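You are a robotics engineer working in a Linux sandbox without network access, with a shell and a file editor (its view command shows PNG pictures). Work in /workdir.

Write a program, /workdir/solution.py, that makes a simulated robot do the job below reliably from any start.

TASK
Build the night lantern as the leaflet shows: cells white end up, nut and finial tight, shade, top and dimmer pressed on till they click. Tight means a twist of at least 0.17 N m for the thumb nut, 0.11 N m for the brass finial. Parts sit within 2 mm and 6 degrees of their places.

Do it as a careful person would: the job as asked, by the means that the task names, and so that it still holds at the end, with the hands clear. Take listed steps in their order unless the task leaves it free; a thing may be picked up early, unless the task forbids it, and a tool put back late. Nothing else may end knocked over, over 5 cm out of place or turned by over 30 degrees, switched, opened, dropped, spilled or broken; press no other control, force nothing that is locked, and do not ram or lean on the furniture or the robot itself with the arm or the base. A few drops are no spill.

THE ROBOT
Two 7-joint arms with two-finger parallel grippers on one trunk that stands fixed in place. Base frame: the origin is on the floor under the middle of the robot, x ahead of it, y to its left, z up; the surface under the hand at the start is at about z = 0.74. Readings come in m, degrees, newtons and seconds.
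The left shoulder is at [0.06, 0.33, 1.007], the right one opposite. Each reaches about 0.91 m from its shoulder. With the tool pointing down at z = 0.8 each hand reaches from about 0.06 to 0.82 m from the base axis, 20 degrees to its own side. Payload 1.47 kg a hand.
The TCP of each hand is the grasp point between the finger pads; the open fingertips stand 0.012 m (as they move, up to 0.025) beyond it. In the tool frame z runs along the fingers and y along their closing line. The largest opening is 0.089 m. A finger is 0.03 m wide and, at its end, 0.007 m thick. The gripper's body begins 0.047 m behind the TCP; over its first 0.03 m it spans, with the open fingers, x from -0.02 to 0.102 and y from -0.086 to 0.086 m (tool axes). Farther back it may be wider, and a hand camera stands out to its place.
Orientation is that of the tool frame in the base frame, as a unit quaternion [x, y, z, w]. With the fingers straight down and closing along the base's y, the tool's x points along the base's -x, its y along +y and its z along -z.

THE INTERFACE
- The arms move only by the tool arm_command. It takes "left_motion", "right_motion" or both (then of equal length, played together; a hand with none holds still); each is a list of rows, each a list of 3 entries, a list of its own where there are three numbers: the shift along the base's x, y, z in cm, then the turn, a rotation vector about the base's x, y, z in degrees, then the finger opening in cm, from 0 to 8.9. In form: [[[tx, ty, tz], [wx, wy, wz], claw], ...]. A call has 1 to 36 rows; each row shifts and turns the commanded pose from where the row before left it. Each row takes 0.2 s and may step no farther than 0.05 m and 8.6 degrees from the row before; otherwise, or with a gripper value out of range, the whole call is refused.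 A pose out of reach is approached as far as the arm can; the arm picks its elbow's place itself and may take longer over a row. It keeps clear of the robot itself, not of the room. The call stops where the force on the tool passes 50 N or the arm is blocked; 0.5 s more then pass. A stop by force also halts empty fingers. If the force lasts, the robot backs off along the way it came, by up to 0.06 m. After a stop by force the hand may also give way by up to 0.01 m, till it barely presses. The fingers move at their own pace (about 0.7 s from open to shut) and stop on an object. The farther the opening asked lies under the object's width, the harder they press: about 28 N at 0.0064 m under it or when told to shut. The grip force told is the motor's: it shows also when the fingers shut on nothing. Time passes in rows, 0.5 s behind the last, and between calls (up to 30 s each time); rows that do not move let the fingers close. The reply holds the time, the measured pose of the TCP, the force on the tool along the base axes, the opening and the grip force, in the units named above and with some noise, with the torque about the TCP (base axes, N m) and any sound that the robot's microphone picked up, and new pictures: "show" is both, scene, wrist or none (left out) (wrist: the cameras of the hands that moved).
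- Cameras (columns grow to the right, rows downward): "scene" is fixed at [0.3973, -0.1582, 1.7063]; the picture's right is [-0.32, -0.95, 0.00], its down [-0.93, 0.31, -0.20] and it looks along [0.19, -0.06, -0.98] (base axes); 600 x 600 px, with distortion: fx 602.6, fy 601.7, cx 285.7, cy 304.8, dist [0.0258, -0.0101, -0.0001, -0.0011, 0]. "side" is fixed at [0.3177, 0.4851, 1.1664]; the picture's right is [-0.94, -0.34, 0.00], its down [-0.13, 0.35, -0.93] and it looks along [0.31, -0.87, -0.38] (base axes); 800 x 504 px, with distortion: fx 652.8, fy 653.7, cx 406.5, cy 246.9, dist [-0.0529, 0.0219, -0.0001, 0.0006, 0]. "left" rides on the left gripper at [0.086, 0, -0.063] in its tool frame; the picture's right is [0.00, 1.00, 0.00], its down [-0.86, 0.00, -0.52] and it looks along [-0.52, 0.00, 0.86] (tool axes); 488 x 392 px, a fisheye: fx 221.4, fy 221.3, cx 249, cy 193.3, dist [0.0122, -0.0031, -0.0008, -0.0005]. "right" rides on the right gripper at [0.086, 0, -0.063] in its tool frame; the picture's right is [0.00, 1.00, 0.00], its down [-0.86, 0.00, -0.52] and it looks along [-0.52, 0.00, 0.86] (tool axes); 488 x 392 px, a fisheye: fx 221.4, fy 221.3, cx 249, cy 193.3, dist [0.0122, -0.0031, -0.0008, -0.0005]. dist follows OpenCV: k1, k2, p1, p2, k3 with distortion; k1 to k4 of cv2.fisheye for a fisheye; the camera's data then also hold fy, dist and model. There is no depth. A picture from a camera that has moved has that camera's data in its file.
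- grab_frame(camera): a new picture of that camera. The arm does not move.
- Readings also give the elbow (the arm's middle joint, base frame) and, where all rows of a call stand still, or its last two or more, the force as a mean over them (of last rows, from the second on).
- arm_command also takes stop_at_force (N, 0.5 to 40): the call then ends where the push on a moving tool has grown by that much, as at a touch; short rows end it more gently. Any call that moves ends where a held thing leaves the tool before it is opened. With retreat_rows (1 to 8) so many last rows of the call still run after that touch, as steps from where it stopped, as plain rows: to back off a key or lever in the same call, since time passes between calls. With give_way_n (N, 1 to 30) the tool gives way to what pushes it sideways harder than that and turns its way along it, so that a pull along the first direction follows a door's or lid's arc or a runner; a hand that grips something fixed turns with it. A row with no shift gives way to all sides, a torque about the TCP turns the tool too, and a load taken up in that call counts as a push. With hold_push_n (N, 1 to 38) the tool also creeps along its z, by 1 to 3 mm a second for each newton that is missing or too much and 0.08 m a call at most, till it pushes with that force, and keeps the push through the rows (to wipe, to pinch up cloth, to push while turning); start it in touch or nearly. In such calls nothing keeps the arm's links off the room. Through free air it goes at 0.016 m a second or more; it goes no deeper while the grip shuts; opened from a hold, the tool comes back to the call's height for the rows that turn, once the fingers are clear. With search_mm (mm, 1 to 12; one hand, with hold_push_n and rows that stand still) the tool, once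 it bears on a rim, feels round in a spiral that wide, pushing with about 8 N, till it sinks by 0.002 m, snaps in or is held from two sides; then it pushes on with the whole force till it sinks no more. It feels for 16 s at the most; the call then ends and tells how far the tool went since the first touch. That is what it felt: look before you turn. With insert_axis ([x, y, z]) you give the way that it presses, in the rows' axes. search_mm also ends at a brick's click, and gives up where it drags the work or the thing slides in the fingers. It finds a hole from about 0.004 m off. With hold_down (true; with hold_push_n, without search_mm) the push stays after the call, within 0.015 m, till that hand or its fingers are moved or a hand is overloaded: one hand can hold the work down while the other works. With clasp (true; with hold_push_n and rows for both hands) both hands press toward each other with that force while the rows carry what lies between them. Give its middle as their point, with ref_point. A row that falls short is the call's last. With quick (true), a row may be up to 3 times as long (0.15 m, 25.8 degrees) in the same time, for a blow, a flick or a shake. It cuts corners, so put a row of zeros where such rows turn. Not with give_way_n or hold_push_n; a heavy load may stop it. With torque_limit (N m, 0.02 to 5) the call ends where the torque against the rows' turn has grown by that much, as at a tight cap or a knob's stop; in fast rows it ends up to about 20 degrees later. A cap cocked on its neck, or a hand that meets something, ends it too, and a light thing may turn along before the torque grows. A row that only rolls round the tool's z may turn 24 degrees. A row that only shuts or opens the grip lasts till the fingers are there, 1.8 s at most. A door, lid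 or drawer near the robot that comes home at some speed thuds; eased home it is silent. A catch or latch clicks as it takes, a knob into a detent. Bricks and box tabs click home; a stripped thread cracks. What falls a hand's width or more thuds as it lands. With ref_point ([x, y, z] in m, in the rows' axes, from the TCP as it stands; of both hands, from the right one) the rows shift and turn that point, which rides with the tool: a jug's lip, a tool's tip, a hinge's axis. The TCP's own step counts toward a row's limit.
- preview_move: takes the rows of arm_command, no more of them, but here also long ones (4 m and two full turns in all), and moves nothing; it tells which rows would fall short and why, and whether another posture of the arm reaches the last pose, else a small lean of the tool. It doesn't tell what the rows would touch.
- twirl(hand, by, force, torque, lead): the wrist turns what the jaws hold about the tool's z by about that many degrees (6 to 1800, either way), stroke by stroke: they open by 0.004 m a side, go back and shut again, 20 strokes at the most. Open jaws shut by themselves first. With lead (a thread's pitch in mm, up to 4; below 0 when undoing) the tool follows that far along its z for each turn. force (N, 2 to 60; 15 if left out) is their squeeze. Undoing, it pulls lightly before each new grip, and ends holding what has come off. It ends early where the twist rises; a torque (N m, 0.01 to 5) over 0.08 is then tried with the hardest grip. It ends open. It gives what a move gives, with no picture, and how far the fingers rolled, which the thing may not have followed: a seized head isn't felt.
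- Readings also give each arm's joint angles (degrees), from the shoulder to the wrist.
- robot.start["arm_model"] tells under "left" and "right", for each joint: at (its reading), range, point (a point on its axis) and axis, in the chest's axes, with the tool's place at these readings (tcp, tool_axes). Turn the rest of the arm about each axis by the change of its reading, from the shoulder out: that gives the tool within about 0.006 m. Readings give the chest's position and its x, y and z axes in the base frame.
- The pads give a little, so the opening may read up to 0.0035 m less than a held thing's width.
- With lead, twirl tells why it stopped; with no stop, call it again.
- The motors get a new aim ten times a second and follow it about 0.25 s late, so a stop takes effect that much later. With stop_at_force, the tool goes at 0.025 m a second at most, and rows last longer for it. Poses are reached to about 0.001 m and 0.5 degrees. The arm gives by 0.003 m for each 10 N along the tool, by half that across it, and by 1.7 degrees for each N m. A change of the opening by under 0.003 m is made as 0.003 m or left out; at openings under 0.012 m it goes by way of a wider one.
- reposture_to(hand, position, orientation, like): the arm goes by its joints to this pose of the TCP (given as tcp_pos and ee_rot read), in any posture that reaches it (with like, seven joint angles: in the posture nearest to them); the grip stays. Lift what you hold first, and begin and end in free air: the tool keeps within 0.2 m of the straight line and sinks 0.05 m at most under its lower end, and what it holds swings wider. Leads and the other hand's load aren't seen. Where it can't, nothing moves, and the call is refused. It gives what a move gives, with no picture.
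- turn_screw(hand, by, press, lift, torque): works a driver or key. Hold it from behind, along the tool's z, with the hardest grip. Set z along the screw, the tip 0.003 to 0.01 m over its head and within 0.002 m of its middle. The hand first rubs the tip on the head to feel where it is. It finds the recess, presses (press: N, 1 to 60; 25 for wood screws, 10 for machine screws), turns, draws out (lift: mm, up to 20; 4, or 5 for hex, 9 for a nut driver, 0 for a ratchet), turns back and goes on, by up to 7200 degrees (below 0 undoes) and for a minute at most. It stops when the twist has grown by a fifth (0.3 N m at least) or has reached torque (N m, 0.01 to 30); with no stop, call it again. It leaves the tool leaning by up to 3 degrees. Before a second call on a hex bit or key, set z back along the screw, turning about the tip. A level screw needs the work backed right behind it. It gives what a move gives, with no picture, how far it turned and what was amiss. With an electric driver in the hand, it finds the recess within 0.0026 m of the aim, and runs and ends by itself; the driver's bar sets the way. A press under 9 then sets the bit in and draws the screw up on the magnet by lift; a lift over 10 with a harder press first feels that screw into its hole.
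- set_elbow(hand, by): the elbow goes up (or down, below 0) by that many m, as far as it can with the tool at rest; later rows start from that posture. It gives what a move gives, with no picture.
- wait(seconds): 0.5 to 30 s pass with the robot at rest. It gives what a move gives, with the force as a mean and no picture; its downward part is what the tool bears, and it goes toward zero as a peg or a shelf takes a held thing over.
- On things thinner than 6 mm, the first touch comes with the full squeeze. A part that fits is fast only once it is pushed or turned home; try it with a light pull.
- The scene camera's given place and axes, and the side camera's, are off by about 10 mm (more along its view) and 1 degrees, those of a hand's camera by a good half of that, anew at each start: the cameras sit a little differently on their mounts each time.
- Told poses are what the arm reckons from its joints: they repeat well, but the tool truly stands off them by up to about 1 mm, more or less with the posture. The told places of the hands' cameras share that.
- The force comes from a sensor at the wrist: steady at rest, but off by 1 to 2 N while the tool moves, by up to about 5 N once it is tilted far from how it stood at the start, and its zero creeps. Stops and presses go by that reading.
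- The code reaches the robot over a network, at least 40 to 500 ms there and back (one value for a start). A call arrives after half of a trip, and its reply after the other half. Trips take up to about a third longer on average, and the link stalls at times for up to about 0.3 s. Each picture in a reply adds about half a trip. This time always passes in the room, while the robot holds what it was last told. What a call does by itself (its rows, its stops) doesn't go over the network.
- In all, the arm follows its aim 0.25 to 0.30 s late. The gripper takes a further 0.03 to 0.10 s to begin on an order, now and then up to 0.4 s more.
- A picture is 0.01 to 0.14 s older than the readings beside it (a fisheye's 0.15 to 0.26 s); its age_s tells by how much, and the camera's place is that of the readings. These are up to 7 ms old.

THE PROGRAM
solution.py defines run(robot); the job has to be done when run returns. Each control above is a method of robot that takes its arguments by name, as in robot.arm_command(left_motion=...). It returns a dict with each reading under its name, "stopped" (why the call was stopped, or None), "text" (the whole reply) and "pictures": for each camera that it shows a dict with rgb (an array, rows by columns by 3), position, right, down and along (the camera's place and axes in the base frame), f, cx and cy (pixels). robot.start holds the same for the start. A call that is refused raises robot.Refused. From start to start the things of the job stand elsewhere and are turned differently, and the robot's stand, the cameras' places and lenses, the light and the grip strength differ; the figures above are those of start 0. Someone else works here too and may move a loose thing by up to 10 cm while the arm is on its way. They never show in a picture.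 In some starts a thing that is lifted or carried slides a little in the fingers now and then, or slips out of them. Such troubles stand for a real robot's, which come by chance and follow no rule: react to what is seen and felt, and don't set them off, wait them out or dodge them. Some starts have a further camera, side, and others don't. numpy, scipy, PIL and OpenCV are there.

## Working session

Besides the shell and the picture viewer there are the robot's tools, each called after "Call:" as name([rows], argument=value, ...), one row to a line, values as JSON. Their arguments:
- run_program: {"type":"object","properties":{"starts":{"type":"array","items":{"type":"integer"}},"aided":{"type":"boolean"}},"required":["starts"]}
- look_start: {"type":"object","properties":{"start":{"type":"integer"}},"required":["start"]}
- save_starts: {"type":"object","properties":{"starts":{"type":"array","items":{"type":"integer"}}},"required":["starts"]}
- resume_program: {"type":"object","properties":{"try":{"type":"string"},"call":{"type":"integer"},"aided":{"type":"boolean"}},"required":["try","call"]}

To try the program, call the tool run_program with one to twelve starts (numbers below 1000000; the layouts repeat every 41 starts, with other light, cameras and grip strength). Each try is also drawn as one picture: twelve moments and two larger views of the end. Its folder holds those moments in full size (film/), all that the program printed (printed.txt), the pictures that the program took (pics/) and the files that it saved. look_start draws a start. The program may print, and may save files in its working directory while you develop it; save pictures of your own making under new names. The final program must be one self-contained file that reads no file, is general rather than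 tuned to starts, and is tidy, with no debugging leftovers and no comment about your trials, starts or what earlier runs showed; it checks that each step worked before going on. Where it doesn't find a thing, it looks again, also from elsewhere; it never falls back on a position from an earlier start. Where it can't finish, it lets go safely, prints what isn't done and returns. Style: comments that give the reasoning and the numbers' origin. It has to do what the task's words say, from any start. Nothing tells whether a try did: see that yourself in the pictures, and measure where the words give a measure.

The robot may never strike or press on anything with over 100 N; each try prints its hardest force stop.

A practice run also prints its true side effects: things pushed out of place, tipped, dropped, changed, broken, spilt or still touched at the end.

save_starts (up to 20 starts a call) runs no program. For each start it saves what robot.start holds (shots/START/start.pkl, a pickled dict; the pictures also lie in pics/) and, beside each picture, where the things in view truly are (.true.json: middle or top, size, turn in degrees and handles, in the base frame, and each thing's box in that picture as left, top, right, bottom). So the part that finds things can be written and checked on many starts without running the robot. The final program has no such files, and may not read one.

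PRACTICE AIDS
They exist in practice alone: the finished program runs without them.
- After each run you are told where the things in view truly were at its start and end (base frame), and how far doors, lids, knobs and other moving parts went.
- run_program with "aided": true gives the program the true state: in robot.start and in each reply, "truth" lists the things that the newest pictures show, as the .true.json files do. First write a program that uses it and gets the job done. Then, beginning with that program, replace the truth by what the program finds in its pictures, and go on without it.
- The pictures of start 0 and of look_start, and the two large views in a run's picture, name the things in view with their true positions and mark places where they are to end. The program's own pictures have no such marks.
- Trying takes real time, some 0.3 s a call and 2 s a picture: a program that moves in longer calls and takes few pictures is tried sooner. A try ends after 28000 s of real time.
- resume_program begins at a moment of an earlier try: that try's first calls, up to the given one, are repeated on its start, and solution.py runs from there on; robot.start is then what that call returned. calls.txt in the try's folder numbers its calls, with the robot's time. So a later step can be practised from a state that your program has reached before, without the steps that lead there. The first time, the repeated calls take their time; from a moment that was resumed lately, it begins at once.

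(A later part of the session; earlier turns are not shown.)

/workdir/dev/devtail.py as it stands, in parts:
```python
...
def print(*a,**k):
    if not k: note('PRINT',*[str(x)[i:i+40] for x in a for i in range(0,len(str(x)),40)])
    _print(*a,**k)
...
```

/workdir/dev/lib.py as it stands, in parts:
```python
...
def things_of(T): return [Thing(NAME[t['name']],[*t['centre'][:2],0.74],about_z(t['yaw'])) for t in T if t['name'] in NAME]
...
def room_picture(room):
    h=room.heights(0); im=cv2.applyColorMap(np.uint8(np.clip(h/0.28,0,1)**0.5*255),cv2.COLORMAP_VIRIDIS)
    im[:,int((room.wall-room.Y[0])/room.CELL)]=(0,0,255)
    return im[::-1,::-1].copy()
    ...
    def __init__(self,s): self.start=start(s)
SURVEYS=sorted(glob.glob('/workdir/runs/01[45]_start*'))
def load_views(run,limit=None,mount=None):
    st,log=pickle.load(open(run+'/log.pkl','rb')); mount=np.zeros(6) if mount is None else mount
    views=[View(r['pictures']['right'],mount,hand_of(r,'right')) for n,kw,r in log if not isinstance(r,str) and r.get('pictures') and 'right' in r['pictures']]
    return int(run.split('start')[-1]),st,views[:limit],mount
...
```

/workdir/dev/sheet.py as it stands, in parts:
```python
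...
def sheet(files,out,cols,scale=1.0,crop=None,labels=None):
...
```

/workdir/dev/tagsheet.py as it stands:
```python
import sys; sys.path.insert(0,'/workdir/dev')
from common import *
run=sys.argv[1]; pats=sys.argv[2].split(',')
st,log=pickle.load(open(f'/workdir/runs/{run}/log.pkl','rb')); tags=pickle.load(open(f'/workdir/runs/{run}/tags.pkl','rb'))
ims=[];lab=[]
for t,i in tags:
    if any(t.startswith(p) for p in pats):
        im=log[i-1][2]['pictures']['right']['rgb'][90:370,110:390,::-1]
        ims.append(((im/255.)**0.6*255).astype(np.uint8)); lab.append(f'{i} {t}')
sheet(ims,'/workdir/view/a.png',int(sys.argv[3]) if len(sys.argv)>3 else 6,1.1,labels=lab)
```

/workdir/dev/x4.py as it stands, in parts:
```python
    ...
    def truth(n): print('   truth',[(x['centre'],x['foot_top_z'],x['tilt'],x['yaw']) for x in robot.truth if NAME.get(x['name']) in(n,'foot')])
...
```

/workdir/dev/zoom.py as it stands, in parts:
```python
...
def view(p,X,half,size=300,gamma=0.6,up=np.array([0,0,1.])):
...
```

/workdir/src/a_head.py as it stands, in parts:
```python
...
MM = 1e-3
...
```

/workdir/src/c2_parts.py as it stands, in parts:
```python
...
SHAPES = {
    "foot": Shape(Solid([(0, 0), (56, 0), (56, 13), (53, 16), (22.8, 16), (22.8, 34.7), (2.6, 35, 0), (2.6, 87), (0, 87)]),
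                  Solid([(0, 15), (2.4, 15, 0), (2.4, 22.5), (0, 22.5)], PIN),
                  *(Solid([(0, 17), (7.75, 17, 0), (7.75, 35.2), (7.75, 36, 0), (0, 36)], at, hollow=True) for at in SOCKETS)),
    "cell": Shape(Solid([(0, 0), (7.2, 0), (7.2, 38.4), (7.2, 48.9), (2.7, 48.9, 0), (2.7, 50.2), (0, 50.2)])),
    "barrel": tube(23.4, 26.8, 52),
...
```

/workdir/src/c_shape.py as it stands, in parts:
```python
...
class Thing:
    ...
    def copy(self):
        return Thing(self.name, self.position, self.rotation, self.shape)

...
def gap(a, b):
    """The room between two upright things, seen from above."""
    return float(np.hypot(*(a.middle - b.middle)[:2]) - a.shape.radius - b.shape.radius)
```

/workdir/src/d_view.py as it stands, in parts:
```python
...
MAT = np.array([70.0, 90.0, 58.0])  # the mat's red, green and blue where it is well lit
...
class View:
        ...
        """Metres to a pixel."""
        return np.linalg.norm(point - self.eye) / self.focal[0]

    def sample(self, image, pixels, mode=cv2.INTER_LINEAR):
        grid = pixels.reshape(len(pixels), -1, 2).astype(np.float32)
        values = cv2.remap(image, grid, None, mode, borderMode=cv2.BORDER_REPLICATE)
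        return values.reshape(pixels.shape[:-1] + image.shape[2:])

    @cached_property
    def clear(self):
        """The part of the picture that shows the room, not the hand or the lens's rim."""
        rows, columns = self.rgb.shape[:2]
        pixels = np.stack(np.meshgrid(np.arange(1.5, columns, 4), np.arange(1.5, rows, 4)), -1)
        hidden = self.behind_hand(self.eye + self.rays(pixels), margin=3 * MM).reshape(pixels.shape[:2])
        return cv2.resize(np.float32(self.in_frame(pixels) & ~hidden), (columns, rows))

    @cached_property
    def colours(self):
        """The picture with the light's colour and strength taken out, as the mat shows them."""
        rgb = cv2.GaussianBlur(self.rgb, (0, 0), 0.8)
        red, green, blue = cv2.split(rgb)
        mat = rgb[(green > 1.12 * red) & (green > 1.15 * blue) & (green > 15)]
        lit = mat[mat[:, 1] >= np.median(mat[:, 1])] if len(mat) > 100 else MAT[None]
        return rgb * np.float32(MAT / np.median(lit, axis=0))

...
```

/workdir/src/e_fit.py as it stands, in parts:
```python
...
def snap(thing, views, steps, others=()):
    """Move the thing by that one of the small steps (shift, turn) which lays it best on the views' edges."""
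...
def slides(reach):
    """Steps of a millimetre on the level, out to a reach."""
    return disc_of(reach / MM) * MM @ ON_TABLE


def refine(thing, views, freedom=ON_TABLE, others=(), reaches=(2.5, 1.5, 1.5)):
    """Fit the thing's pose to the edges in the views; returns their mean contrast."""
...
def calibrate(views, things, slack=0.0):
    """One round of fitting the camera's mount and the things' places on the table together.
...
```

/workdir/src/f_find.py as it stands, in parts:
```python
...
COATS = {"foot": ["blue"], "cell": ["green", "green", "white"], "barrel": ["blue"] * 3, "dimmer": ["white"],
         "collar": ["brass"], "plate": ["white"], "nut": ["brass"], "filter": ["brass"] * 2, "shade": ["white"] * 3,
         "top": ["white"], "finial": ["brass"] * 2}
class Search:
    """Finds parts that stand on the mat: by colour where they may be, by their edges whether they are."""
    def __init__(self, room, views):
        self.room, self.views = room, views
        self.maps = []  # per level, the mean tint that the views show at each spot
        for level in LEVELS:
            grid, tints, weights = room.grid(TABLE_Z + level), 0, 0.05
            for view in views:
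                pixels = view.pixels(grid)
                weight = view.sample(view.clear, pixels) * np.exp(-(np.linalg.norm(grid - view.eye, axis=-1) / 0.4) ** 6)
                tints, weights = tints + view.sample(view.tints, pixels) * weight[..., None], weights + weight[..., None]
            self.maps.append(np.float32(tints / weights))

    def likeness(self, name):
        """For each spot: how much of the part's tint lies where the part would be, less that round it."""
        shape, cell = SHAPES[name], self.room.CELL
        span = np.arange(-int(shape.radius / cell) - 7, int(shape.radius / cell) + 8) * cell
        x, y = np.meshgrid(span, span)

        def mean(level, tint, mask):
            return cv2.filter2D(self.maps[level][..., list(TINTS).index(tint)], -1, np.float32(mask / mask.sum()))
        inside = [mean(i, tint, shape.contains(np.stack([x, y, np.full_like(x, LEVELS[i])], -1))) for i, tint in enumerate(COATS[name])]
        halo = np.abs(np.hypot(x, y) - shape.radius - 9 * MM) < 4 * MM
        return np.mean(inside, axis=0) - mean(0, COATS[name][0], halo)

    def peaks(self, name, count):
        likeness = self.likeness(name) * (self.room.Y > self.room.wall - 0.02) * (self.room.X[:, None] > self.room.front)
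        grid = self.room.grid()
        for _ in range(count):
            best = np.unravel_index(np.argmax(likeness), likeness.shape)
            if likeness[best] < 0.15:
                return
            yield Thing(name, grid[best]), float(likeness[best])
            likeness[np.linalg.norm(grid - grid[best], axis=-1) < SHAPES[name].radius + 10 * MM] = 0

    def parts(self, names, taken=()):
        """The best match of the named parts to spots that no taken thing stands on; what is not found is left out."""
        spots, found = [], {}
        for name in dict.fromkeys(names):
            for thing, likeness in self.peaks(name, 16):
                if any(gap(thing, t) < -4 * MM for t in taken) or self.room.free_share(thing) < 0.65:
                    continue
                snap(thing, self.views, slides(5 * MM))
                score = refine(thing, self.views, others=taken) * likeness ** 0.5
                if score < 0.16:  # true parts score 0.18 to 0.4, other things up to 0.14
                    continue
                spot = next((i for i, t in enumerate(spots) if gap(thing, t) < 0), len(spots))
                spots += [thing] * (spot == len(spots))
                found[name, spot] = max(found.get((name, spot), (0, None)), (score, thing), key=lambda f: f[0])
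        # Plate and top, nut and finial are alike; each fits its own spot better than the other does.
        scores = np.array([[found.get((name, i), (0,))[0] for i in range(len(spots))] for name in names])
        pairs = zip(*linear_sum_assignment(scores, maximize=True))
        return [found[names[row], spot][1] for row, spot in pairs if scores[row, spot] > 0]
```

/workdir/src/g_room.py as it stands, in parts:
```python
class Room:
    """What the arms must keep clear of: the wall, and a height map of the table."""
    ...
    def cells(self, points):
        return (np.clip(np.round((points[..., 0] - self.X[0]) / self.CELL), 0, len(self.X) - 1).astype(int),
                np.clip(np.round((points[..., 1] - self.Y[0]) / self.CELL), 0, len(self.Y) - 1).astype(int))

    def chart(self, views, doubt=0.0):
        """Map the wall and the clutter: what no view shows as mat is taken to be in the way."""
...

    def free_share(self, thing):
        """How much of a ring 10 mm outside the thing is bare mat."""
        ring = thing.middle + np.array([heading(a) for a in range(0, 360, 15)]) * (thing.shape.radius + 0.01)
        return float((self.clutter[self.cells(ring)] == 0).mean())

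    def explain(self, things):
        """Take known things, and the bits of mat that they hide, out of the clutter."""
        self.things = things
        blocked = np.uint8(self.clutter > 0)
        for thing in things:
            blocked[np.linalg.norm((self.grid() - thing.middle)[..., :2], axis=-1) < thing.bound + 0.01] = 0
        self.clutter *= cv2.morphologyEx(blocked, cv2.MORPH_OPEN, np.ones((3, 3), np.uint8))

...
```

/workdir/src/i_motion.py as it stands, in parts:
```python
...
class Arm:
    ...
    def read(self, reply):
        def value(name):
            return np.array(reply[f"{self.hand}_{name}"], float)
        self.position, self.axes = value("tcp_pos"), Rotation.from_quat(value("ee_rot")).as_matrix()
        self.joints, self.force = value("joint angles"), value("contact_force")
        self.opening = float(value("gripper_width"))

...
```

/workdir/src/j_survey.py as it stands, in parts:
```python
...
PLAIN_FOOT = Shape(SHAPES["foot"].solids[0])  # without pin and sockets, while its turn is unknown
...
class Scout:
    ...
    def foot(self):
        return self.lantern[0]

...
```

Call:
run_program(starts=[16,11])

```text
start 16: the program ran to its end; ended at 853 s after 386 calls; force stops 0; side effects: lamp dimmer is still touched; picture: runs/016_start16/film.png
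truly, at the start (base frame, m): lantern foot middle [0.458, -0.243, 0.783], turned 81.0 degrees; green cell middle [0.372, 0.01, 0.765], turned 98.0 degrees; green cell middle [0.415, -0.138, 0.765], turned -58.0 degrees; green cell middle [0.462, -0.108, 0.765], turned -73.0 degrees; battery barrel middle [0.657, -0.078, 0.766], turned -101.0 degrees; brass collar middle [0.351, 0.092, 0.746], turned 169.0 degrees; light plate middle [0.547, 0.017, 0.747], turned -106.0 degrees; amber filter middle [0.7, -0.158, 0.757], turned 10.0 degrees; thumb nut middle [0.576, -0.194, 0.748], turned -147.0 degrees; lantern shade middle [0.343, -0.341, 0.766], turned 12.0 degrees; lantern top middle [0.555, -0.086, 0.753], turned 154.0 degrees; brass finial middle [0.681, -0.329, 0.754], turned 2.0 degrees; dimmer cap middle [0.641, -0.252, 0.747], turned -23.0 degrees; foremast middle [0.575, 0.165, 0.771], turned -90.0 degrees; anchor winch middle [0.475, 0.165, 0.747], turned -90.0 degrees; deck crane middle [0.475, 0.25, 0.755], turned -90.0 degrees
truly, at the end (base frame, m): lantern foot middle [0.457, -0.243, 0.783], turned 81.0 degrees; green cell middle [0.465, -0.233, 0.781], turned -143.0 degrees; green cell middle [0.445, -0.241, 0.781], turned -94.0 degrees; green cell middle [0.462, -0.254, 0.781], turned 38.0 degrees; battery barrel middle [0.457, -0.242, 0.782], turned -103.0 degrees; brass collar middle [0.351, 0.092, 0.746], turned 169.0 degrees; light plate middle [0.547, 0.017, 0.747], turned -106.0 degrees; amber filter middle [0.7, -0.158, 0.757], turned 10.0 degrees; thumb nut middle [0.576, -0.194, 0.748], turned -147.0 degrees; lantern shade middle [0.343, -0.341, 0.766], turned 12.0 degrees; lantern top middle [0.555, -0.086, 0.753], turned 154.0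 degrees; brass finial middle [0.681, -0.329, 0.754], turned 2.0 degrees; dimmer cap middle [0.501, -0.249, 0.836], turned -76.0 degrees; crane tower middle [0.475, 0.33, 0.755], turned -90.0 degrees; model hull middle [0.565, 0.406, 0.802], turned -90.0 degrees; lantern leaflet middle [0.894, -0.17, 0.873], turned -90.0 degrees
cell: it has slid in the fingers
cell: it has slid in the fingers
cell: it has slid in the fingers
cell: it has slid in the fingers
cell: it has slid in the fingers
cell: it has slid in the fingers
cell: it has slid in the fingers
cell: it has slid in the fingers
cell: it has slid in the fingers
cell: it has slid in the fingers
dimmer: it has slid in the fingers
dimmer: no place to set the dimmer down
dimmer: no place to set the dimmer down
dimmer: no place to set the dimmer down
dimmer: no place to set the dimmer down
dimmer: no place to set the dimmer down
dimmer: no place to set the dimmer down
dimmer: no place to set the dimmer down
Traceback (most recent call last):
  File "solution.py", line 1618, in run
    try: _run(robot)
         ~~~~^^^^^^^
  File "solution.py", line 1580, in job
    builder.build()
    ~~~~~~~~~~~~~^^
  File "solution.py", line 1397, in build
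    self.clear_hand()
    ~~~~~~~~~~~~~~~^^
  File "solution.py", line 1406, in clear_hand
    self.handler.set_down(arm.position)
    ~~~~~~~~~~~~~~~~~~~~~^^^^^^^^^^^^^^
  File "solution.py", line 1332, in set_down
    raise NoWay(f"no place to set the {arm.load.name} down")
<run_path>.NoWay: no place to set the dimmer down

start 11: the program ran to its end; ended at 75 s after 42 calls; force stops 0; side effects: lamp cell0 is still touched; picture: runs/016_start11/film.png
truly, at the start (base frame, m): lantern foot middle [0.603, -0.107, 0.783], turned -78.0 degrees; green cell middle [0.41, -0.057, 0.765], turned -20.0 degrees; green cell middle [0.479, -0.073, 0.765], turned -70.0 degrees; green cell middle [0.513, -0.118, 0.765], turned -83.0 degrees; battery barrel middle [0.411, 0.062, 0.766], turned -158.0 degrees; brass collar middle [0.603, 0.017, 0.746], turned -57.0 degrees; light plate middle [0.73, -0.19, 0.747], turned -130.0 degrees; amber filter middle [0.435, -0.222, 0.757], turned -150.0 degrees; thumb nut middle [0.417, -0.111, 0.748], turned -77.0 degrees; lantern shade middle [0.656, -0.303, 0.766], turned -160.0 degrees; lantern top middle [0.457, -0.35, 0.753], turned 153.0 degrees; brass finial middle [0.541, -0.43, 0.754], turned 79.0 degrees; dimmer cap middle [0.593, -0.205, 0.747], turned 164.0 degrees; foremast middle [0.575, 0.165, 0.771], turned -90.0 degrees; anchor winch middle [0.475, 0.165, 0.747], turned -90.0 degrees; deck crane middle [0.475, 0.25, 0.755], turned -90.0 degrees
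truly, at the end (base frame, m): lantern foot middle [0.603, -0.107, 0.783], turned -78.0 degrees; green cell middle [0.615, -0.104, 0.878], turned 143.0 degrees; green cell middle [0.479, -0.073, 0.765], turned -70.0 degrees; green cell middle [0.513, -0.118, 0.765], turned -83.0 degrees; battery barrel middle [0.411, 0.062, 0.766], turned -158.0 degrees; brass collar middle [0.603, 0.017, 0.746], turned -57.0 degrees; light plate middle [0.73, -0.19, 0.747], turned -130.0 degrees; amber filter middle [0.435, -0.222, 0.757], turned -150.0 degrees; thumb nut middle [0.417, -0.111, 0.748], turned -77.0 degrees; lantern shade middle [0.656, -0.303, 0.766], turned -160.0 degrees; lantern top middle [0.457, -0.35, 0.753], turned 153.0 degrees; brass finial middle [0.541, -0.43, 0.754], turned 79.0 degrees; dimmer cap middle [0.593, -0.205, 0.747], turned 164.0 degrees; lantern leaflet middle [0.898, -0.143, 0.873], turned -91.0 degrees; foremast middle [0.575, 0.165, 0.771], turned -90.0 degrees; anchor winch middle [0.475, 0.165, 0.747], turned -90.0 degrees
cell: it has slid in the fingers
cell: no place to set the cell down
cell: no place to set the cell down
cell: no place to set the cell down
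cell: no place to set the cell down
cell: no place to set the cell down
cell: no place to set the cell down
cell: no place to set the cell down
Traceback (most recent call last):
  File "solution.py", line 1618, in run
    try: _run(robot)
         ~~~~^^^^^^^
  File "solution.py", line 1580, in job
    builder.build()
    ~~~~~~~~~~~~~^^
  File "solution.py", line 1397, in build
    self.clear_hand()
    ~~~~~~~~~~~~~~~^^
  File "solution.py", line 1406, in clear_hand
    self.handler.set_down(arm.position)
    ~~~~~~~~~~~~~~~~~~~~~^^^^^^^^^^^^^^
  File "solution.py", line 1332, in set_down
    raise NoWay(f"no place to set the {arm.load.name} down")
<run_path>.NoWay: no place to set the cell down
```

```bash
cd /workdir; cat runs/016_start11/notes.txt | head -40; grep -E "in hand|gripped|bare|peck|lowered|inspect" runs/016_start16/notes.txt | head -70; python3 dev/tagsheet.py 016_start16 "as gripped,in hand" 8
```

```text
27 48 survey ['cell', 'cell', 'cell', 'barrel', 'collar', 'plate', 'nut', 'filter', 'top', 'finial'] [-0.11  1.43  1.04 -4.4  -0.74  9.42]
27 48 MOUNT cell
30 54 sight cell [0.06 0.01] 0.49
33 59 grip cell 210 0 14.4
34 60 as gripped [-0.55  0.   -0.1 ] -0.78 0.24
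37 67 sight foot [ 0.17 -0.  ] 0.37
41 74 in hand [-4.22  5.98] 4.92 [0.27, 0.25]
41 74 PRINT cell: it has slid in the fingers
41 74 TROUBLE
42 75 PRINT cell: no place to set the cell down
42 75 TROUBLE
42 75 PRINT cell: no place to set the cell down
42 75 TROUBLE
42 75 PRINT cell: no place to set the cell down
42 75 TROUBLE
42 75 PRINT cell: no place to set the cell down
42 75 TROUBLE
42 75 PRINT cell: no place to set the cell down
42 75 TROUBLE
42 75 PRINT cell: no place to set the cell down
42 75 TROUBLE
42 75 PRINT cell: no place to set the cell down
42 75 TROUBLE
Traceback (most recent call last):
  File "solution.py", line 1618, in run
    try: _run(robot)
         ~~~~^^^^^^^
  File "solution.py", line 1580, in job
    builder.build()
    ~~~~~~~~~~~~~^^
  File "solution.py", line 1397, in build
    self.clear_hand()
    ~~~~~~~~~~~~~~~^^
  File "solution.py", line 1406, in clear_hand
    self.handler.set_down(arm.position)
    ~~~~~~~~~~~~~~~~~~~~~^^^^^^^^^^^^^^
  File "solution.py", line 1332, in set_down
    raise NoWay(f"no place to set the {arm.load.name} down")
<run_path>.NoWay: no place to set the cell down
33 64 as gripped [-1.19  0.05  1.09] -0.38 0.26
40 76 in hand [ 1.37 -1.57] -0.73 [0.36, 0.36]
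43 85 bare 261 0
44 86 in hand [-1.73  1.61] 0.42 [0.33, 0.33]
58 132 as gripped [-0.36 -0.09 -0.15] -1.12 0.36
65 149 in hand [ 3.03 -3.47] -1.39 [0.26, 0.28]
68 159 bare 261 0
69 160 in hand [-3.01  4.17] 1.86 [0.36, 0.33]
83 206 as gripped [ 0.01  0.   -0.3 ] -1.19 0.33
90 223 in hand [ 4.43 -4.7 ] -1.93 [0.29, 0.32]
93 233 bare 261 0
94 234 in hand [-5.11  5.39] 2.47 [0.35, 0.36]
108 280 as gripped [-1.02 -0.09  0.72] -0.66 0.35
115 297 in hand [ 0.51 -0.34] -0.09 [0.31, 0.31]
116 300 peck 0 0 [-0.22 -0.01 29.81] [-0.2 -0.3 -0.4]
117 302 lowered 0.11 [ 0.2 -0.2  0.8]
120 306 inspect cell -0.75 0.33
129 324 as gripped [-0.35 -0.    0.38] -0.15 0.3
137 340 in hand [-0.04  0.45] -0.79 [0.26, 0.27]
138 343 peck 0 0 [ 0.08  0.44 30.38] [0.  0.3 0.3]
139 345 lowered -0.01 [-0.5 -0.2  1.2]
142 348 inspect cell -1.72 0.24
149 362 as gripped [-1.8  -0.1   1.33] 1.36 0.3
157 379 in hand [-3.93  3.49] -0.46 [0.29, 0.32]
161 391 bare 261 0
162 392 in hand [ 3.57 -4.19] -1.68 [0.25, 0.3]
176 416 as gripped [ 2.28  0.   -2.8 ] -2.66 0.26
184 428 in hand [-2.84  2.6 ] 2.27 [0.3, 0.3]
189 444 bare 261 0
190 445 in hand [ 0.67 -0.27] -0.64 [0.27, 0.27]
203 469 as gripped [-0.99 -0.    0.51] -0.44 0.32
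210 481 in hand [ 1.06 -1.22] -0.61 [0.32, 0.29]
214 510 bare 261 0
215 511 in hand [-1.97  1.49] 0.35 [0.31, 0.32]
228 532 as gripped [-0.38 -0.    0.61] 0.02 0.33
236 547 in hand [-4.87  5.03] 1.4 [0.27, 0.32]
240 562 bare 261 0
241 563 in hand [ 4.9  -5.54] -1.88 [0.33, 0.34]
254 584 as gripped [ 0.02 -0.11  0.1 ] -0.55 0.32
262 598 in hand [-2.63  2.56] 0.79 [0.33, 0.35]
266 624 bare 261 0
267 625 in hand [ 1.56 -1.99] -0.76 [0.35, 0.35]
281 649 as gripped [-0.34 -0.09 -0.01] -0.39 0.32
289 663 in hand [-3.94  4.31] 1.08 [0.27, 0.34]
293 678 bare 261 0
294 679 in hand [ 1.72 -2.43] -0.98 [0.29, 0.33]
308 704 as gripped [-0.44 -0.   -0.32] -1.28 0.27
316 717 in hand [-2.28  2.27] 1.58 [0.3, 0.27]
320 734 bare 261 0
321 735 in hand [ 1.78 -1.95] -1.03 [0.34, 0.34]
335 760 as gripped [-0.08 -0.    0.18] 0.51 0.28
343 772 in hand [-1.14  0.03] -1.09 [0.29, 0.3]
344 775 peck 0 0 [ 0.6   0.08 29.77] [-0.3 -0.1  0.2]
345 777 lowered -0.03 [-0.7  0.1  1.2]
348 780 inspect cell -0.26 0.23
355 792 as gripped [-0.77  0.    1.02] -0.05 0.35
364 815 in hand [-0.84  0.76] -0.44 [0.33, 0.33]
365 818 peck 0 0 [ 0.23  0.22 30.2 ] [-0.5 -0.2  0. ]
366 820 lowered 0.2 [-0.8 -0.3  0.8]
369 823 inspect barrel -0.52 0.37
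376 836 as gripped [-0.31  0.    0.39] -2.14 0.19
385 852 in hand [9.13 1.78] -6.72 [0.1, 0.13]
```

View /workdir/view/a.png

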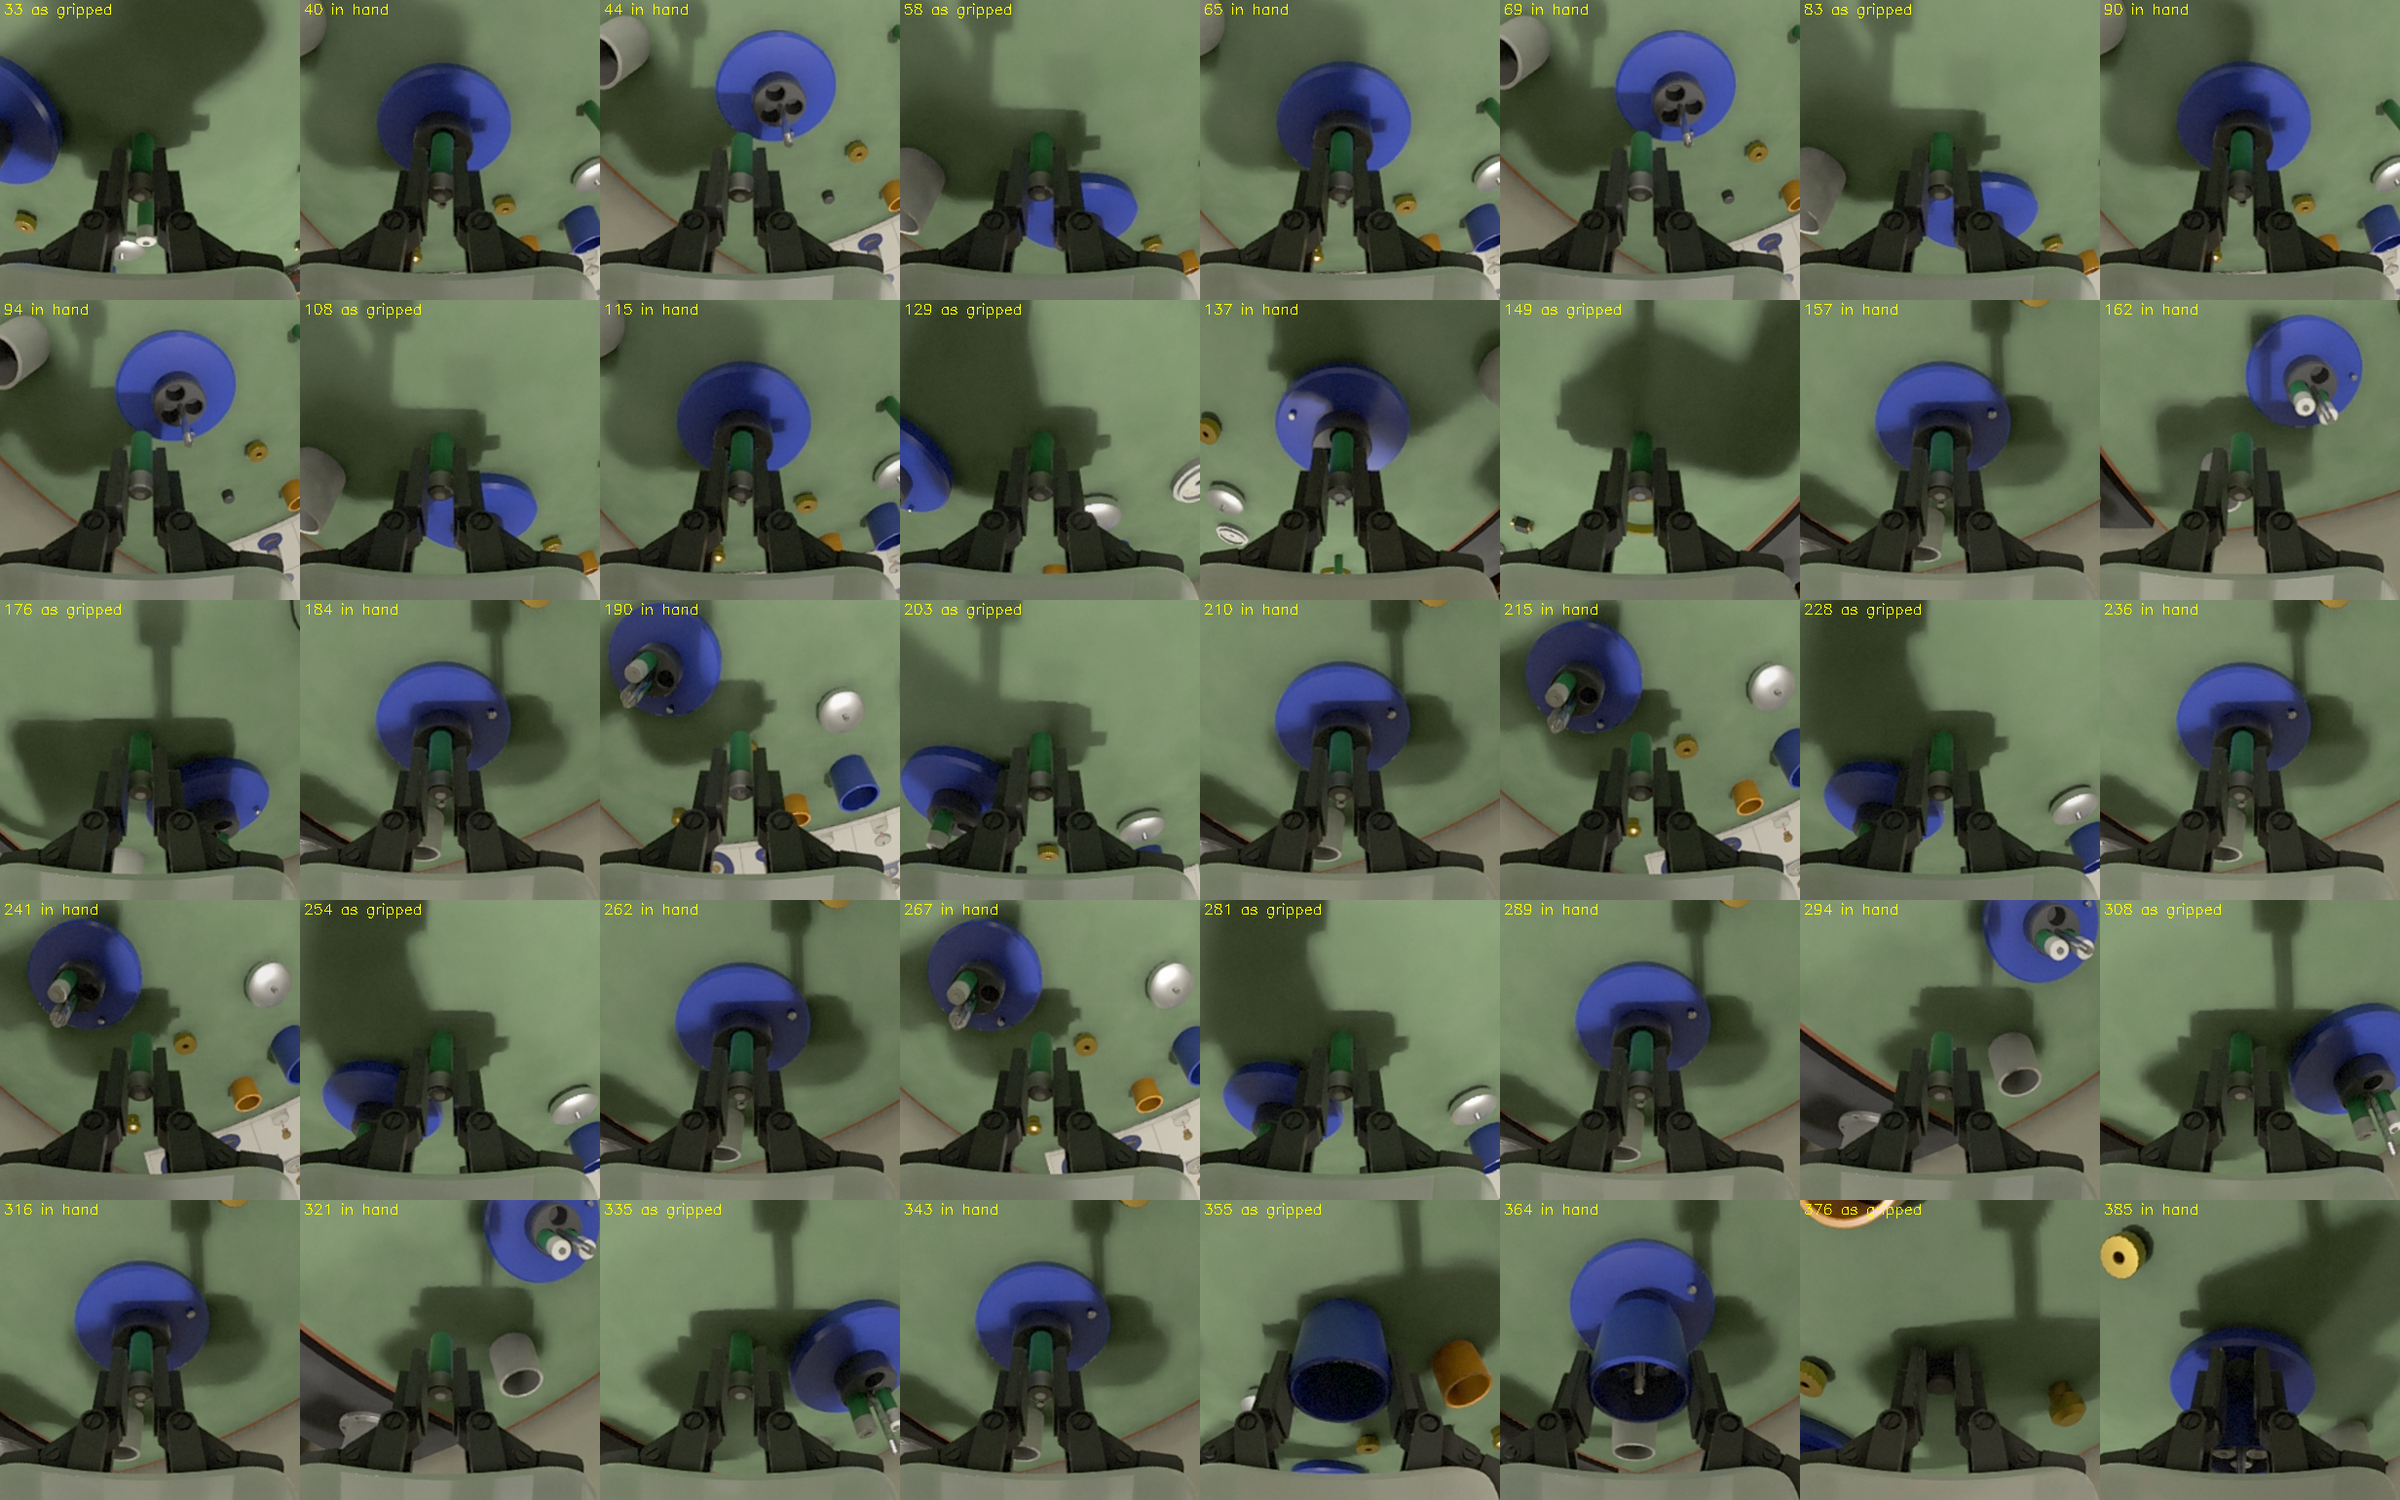

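```bash
cd /workdir; cat > /tmp/s11.py <<'E'
import sys; sys.path.insert(0,'/workdir/dev')
from lib import *
s,st,views,mount=load_views('/workdir/runs/016_start11',8); T=things_of(truth(s))
for slack in(0.02,0.008,0,0): calibrate(views,T,slack)
print(mount*1e3)
room=Room(); room.chart(views); S=Search(room,views); foot=[t for t in T if t.name=='foot']
for n in('shade','dimmer'):
    d=[t for t in T if t.name==n][0]; print(n,'true free',room.free_share(d),'like',S.likeness(n)[room.cells(d.position)],refine(d.copy(),views,others=foot))
    print([(round(np.linalg.norm(t.position-d.position),3),round(l,2),round(room.free_share(t),2)) for t,l in S.peaks(n,16)])
ims=[np.uint8(v.rgb[...,::-1]) for v in views]+[cv2.resize(room_picture(room),(488,392))]
sheet(ims,'/workdir/view/a.png',3,0.9)
E
python3 /tmp/s11.py
```

```text
[-0.11  1.39  0.46 -3.75 -0.6   9.97]
shade true free 0.5416666666666666 like 0.5431671 0.42841145113951956
[(np.float64(0.137), 0.61, 1.0), (np.float64(0.002), 0.56, 0.58), (np.float64(0.206), 0.51, 1.0), (np.float64(0.39), 0.4, 0.54), (np.float64(0.561), 0.36, 0.71), (np.float64(0.183), 0.35, 0.29), (np.float64(0.169), 0.35, 0.46), (np.float64(0.234), 0.3, 0.29), (np.float64(0.261), 0.28, 1.0), (np.float64(0.324), 0.27, 0.33), (np.float64(0.525), 0.27, 0.75), (np.float64(0.21), 0.26, 1.0), (np.float64(0.22), 0.26, 1.0), (np.float64(0.234), 0.26, 1.0), (np.float64(0.295), 0.26, 1.0), (np.float64(0.207), 0.26, 1.0)]
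dimmer true free 1.0 like 0.45781824 0.2986918089159748
[(np.float64(0.394), 0.79, 1.0), (np.float64(0.485), 0.72, 0.54), (np.float64(0.468), 0.55, 0.67), (np.float64(0.428), 0.54, 0.71), (np.float64(0.493), 0.54, 0.5), (np.float64(0.254), 0.54, 0.54), (np.float64(0.486), 0.53, 0.54), (np.float64(0.229), 0.52, 0.42), (np.float64(0.347), 0.52, 0.62), (np.float64(0.497), 0.51, 0.46), (np.float64(0.485), 0.51, 0.71), (np.float64(0.237), 0.51, 0.38), (np.float64(0.224), 0.49, 0.38), (np.float64(0.136), 0.49, 0.04), (np.float64(0.216), 0.47, 0.38), (np.float64(0.003), 0.46, 1.0)]
```

View /workdir/view/a.png

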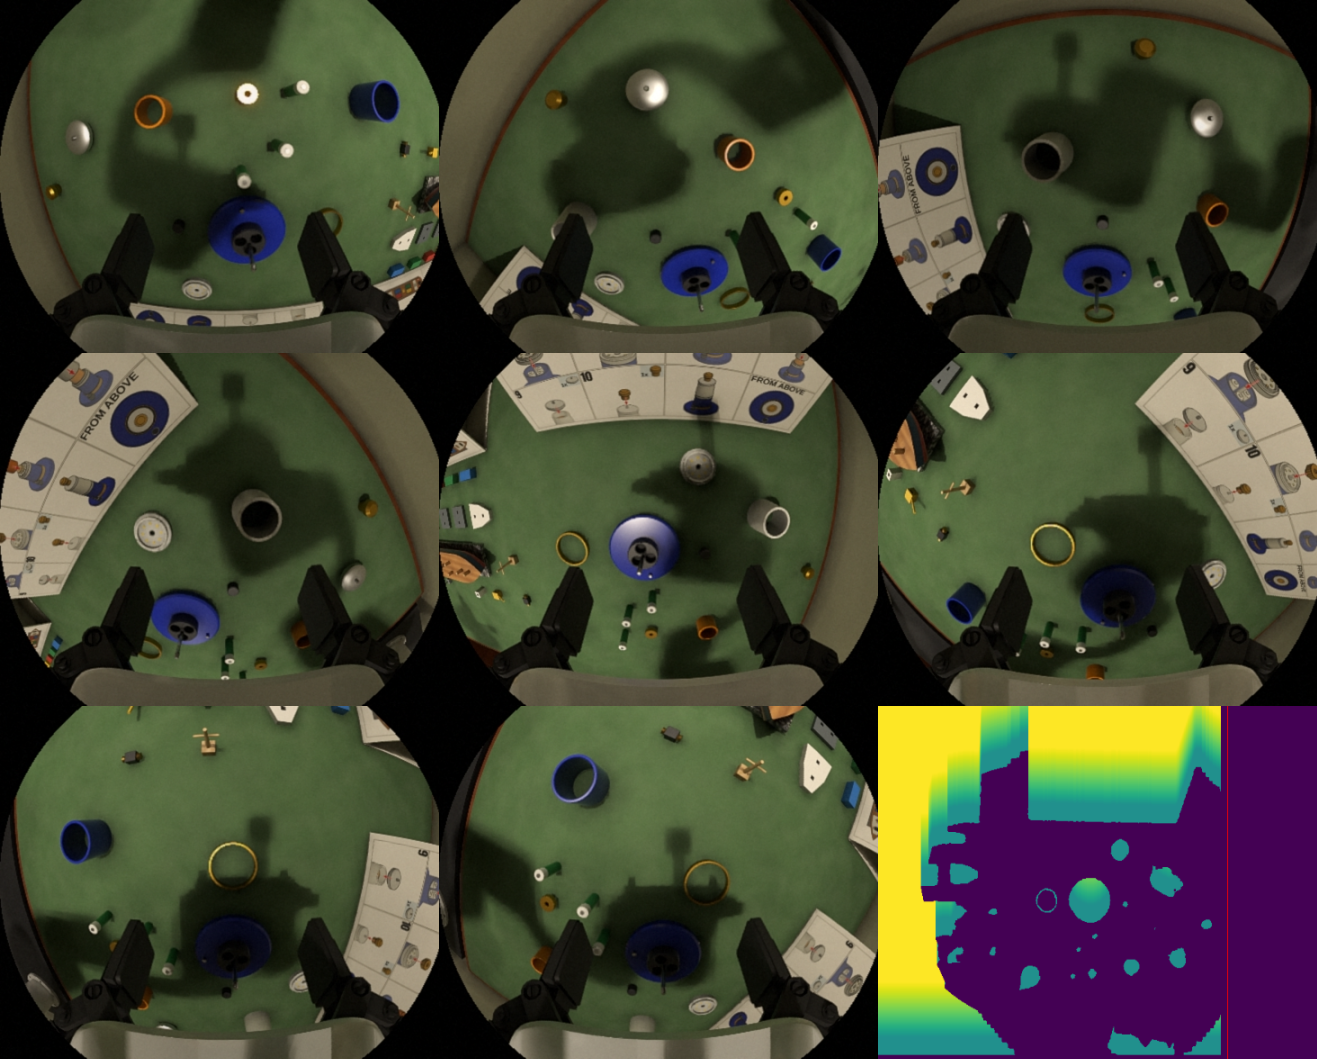

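```bash
cd /workdir; python3 - <<'E'
def sub(f,a,b,n=1):
    s=open(f).read(); assert a in s,(f,a); open(f,'w').write(s.replace(a,b,n))
sub('src/d_view.py','''    @cached_property
    def mat(self):''','''    @cached_property
    def trust(self):
        """How much each pixel's colour counts: little in the arm's shadow, where grain drowns it."""
        light = cv2.dilate(cv2.blur(self.colours[..., 1], (7, 7)), np.ones((21, 21), np.uint8)) / MAT[1]
        return np.float32(np.clip(light, 0.4, 1) ** 2 * self.clear)

    @cached_property
    def mat(self):''')
sub('src/f_find.py','view.sample(view.clear, pixels)','view.sample(view.trust, pixels)')
sub('src/f_find.py','0, 0.05\n','0, 0.02\n')
sub('src/f_find.py','''        return np.mean(inside, axis=0) - mean(0, COATS[name][0], halo)
''','''        return np.mean(inside, axis=0) - mean(0, COATS[name][0], halo)
''')
sub('src/f_find.py','''        likeness = self.likeness(name) * (self.room.Y > self.room.wall - 0.02) * (self.room.X[:, None] > self.room.front)
        grid = self.room.grid()
''','''        room, grid = self.room, self.room.grid()
        likeness = self.likeness(name) * (room.Y > room.wall - 0.02) * (room.X[:, None] > room.front)
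        likeness *= room.apart(SHAPES[name].radius)
''')
sub('src/f_find.py',' or self.room.free_share(thing) < 0.65','')
sub('src/f_find.py','self.peaks(name, 16)','self.peaks(name, names.count(name) + 7)')
s=open('src/g_room.py').read(); a=s.index('    def free_share'); b=s.index('    def explain')
s=s[:a]+'''    def apart(self, radius):
        """Where a thing of this radius would have mostly bare mat round it, as a leaflet's edge has not."""
        span = np.arange(-radius - 0.03, radius + 0.03, self.CELL)
        ring = np.abs(np.hypot(span[:, None], span) - radius - 0.018) < 0.01
        return cv2.filter2D(np.float32(self.clutter == 0), -1, np.float32(ring / ring.sum())) > 0.6

'''+s[b:]
open('src/g_room.py','w').write(s)
sub('dev/lib.py',"SURVEYS=sorted(glob.glob('/workdir/runs/01[45]_start*'))","SURVEYS=sorted(glob.glob('/workdir/runs/01[456]_start*'))")
E
cat > /tmp/dim3.py <<'E'
import sys; sys.path.insert(0,'/workdir/dev')
from lib import *
import time
tr={};fa={}
for run in SURVEYS:
    s,st,views,mount=load_views(run,8); T=things_of(truth(s)); room=Room(); room.chart(views,0.015)
    S=Search(room,views); marks=[t for n in('foot','barrel','filter') for t,_ in S.peaks(n,1)]; marks[0].shape=PLAIN_FOOT
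    for slack in(0.02,0.008,0): calibrate(views,marks,slack)
    room.chart(views); S=Search(room,views); foot=marks[:1]; t0=time.time()
    for n in SHAPES:
        if n=='foot': continue
        for k,(t,l) in enumerate(S.peaks(n,10)):
            if gap(t,foot[0])<-0.004: continue
            snap(t,views,slides(5*MM)); c=refine(t,views,others=foot)
            near=min(T,key=lambda u:np.linalg.norm(u.position-t.position)); e=np.linalg.norm(near.position-t.position)
            if near.name==n and e<0.005: tr.setdefault(n,[]).append((c*l**.5,k,l,s))
            else: fa.setdefault(n,[]).append((c*l**.5,near.name if e<0.03 else '??',s))
    print(s,round(time.time()-t0,1),end='; ')
print()
for n in tr:
    a=np.array(tr[n]); print(n,len(a),'min score',a[:,0].min().round(2),'max rank',a[:,1].max(),'min l',a[:,2].min().round(2),'false',[(round(x[0],2),x[1],x[2]) for x in sorted(fa.get(n,[]))[::-1][:2]], 'false??',[(round(x[0],2),x[2]) for x in sorted(fa.get(n,[]))[::-1] if x[1]=='??'][:2])
E
python3 /tmp/dim3.py
```

```text
17 3.9; 2 3.6; 6 5.2; 8 3.5; 13 3.3; 14 3.5; 20 3.6; 24 3.5; 25 3.8; 27 3.4; 28 3.4; 11 3.6; 16 3.3; 
cell 39 min score 0.2 max rank 2.0 min l 0.49 false [(0.03, '??', 25), (0.03, 'shade', 16)] false?? [(0.03, 25), (0.02, 6)]
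barrel 13 min score 0.25 max rank 0.0 min l 0.45 false [(0.1, '??', 11), (0.09, '??', 16)] false?? [(0.1, 11), (0.09, 16)]
dimmer 13 min score 0.21 max rank 2.0 min l 0.61 false [(0.14, '??', 17), (0.14, '??', 25)] false?? [(0.14, 17), (0.14, 25)]
collar 13 min score 0.34 max rank 0.0 min l 0.68 false [(0.09, 'filter', 24), (0.08, 'filter', 13)] false?? [(0.06, 20), (0.04, 2)]
plate 13 min score 0.29 max rank 0.0 min l 0.89 false [(0.31, 'top', 27), (0.31, 'top', 6)] false?? [(0.21, 20), (0.19, 14)]
nut 13 min score 0.24 max rank 2.0 min l 0.58 false [(0.21, 'finial', 16), (0.2, 'finial', 20)] false?? [(0.17, 2), (0.15, 14)]
filter 13 min score 0.28 max rank 0.0 min l 0.57 false [(0.06, 'finial', 16), (0.05, 'finial', 20)] false?? [(0.05, 8), (0.04, 11)]
shade 13 min score 0.28 max rank 2.0 min l 0.49 false [(0.12, 'plate', 16), (0.12, 'plate', 8)] false?? [(0.06, 6), (0.06, 14)]
top 13 min score 0.32 max rank 1.0 min l 0.89 false [(0.35, 'plate', 8), (0.33, 'plate', 28)] false?? [(0.3, 14), (0.29, 28)]
finial 13 min score 0.22 max rank 1.0 min l 0.69 false [(0.22, 'nut', 17), (0.18, 'nut', 27)] false?? [(0.15, 6), (0.15, 2)]
```

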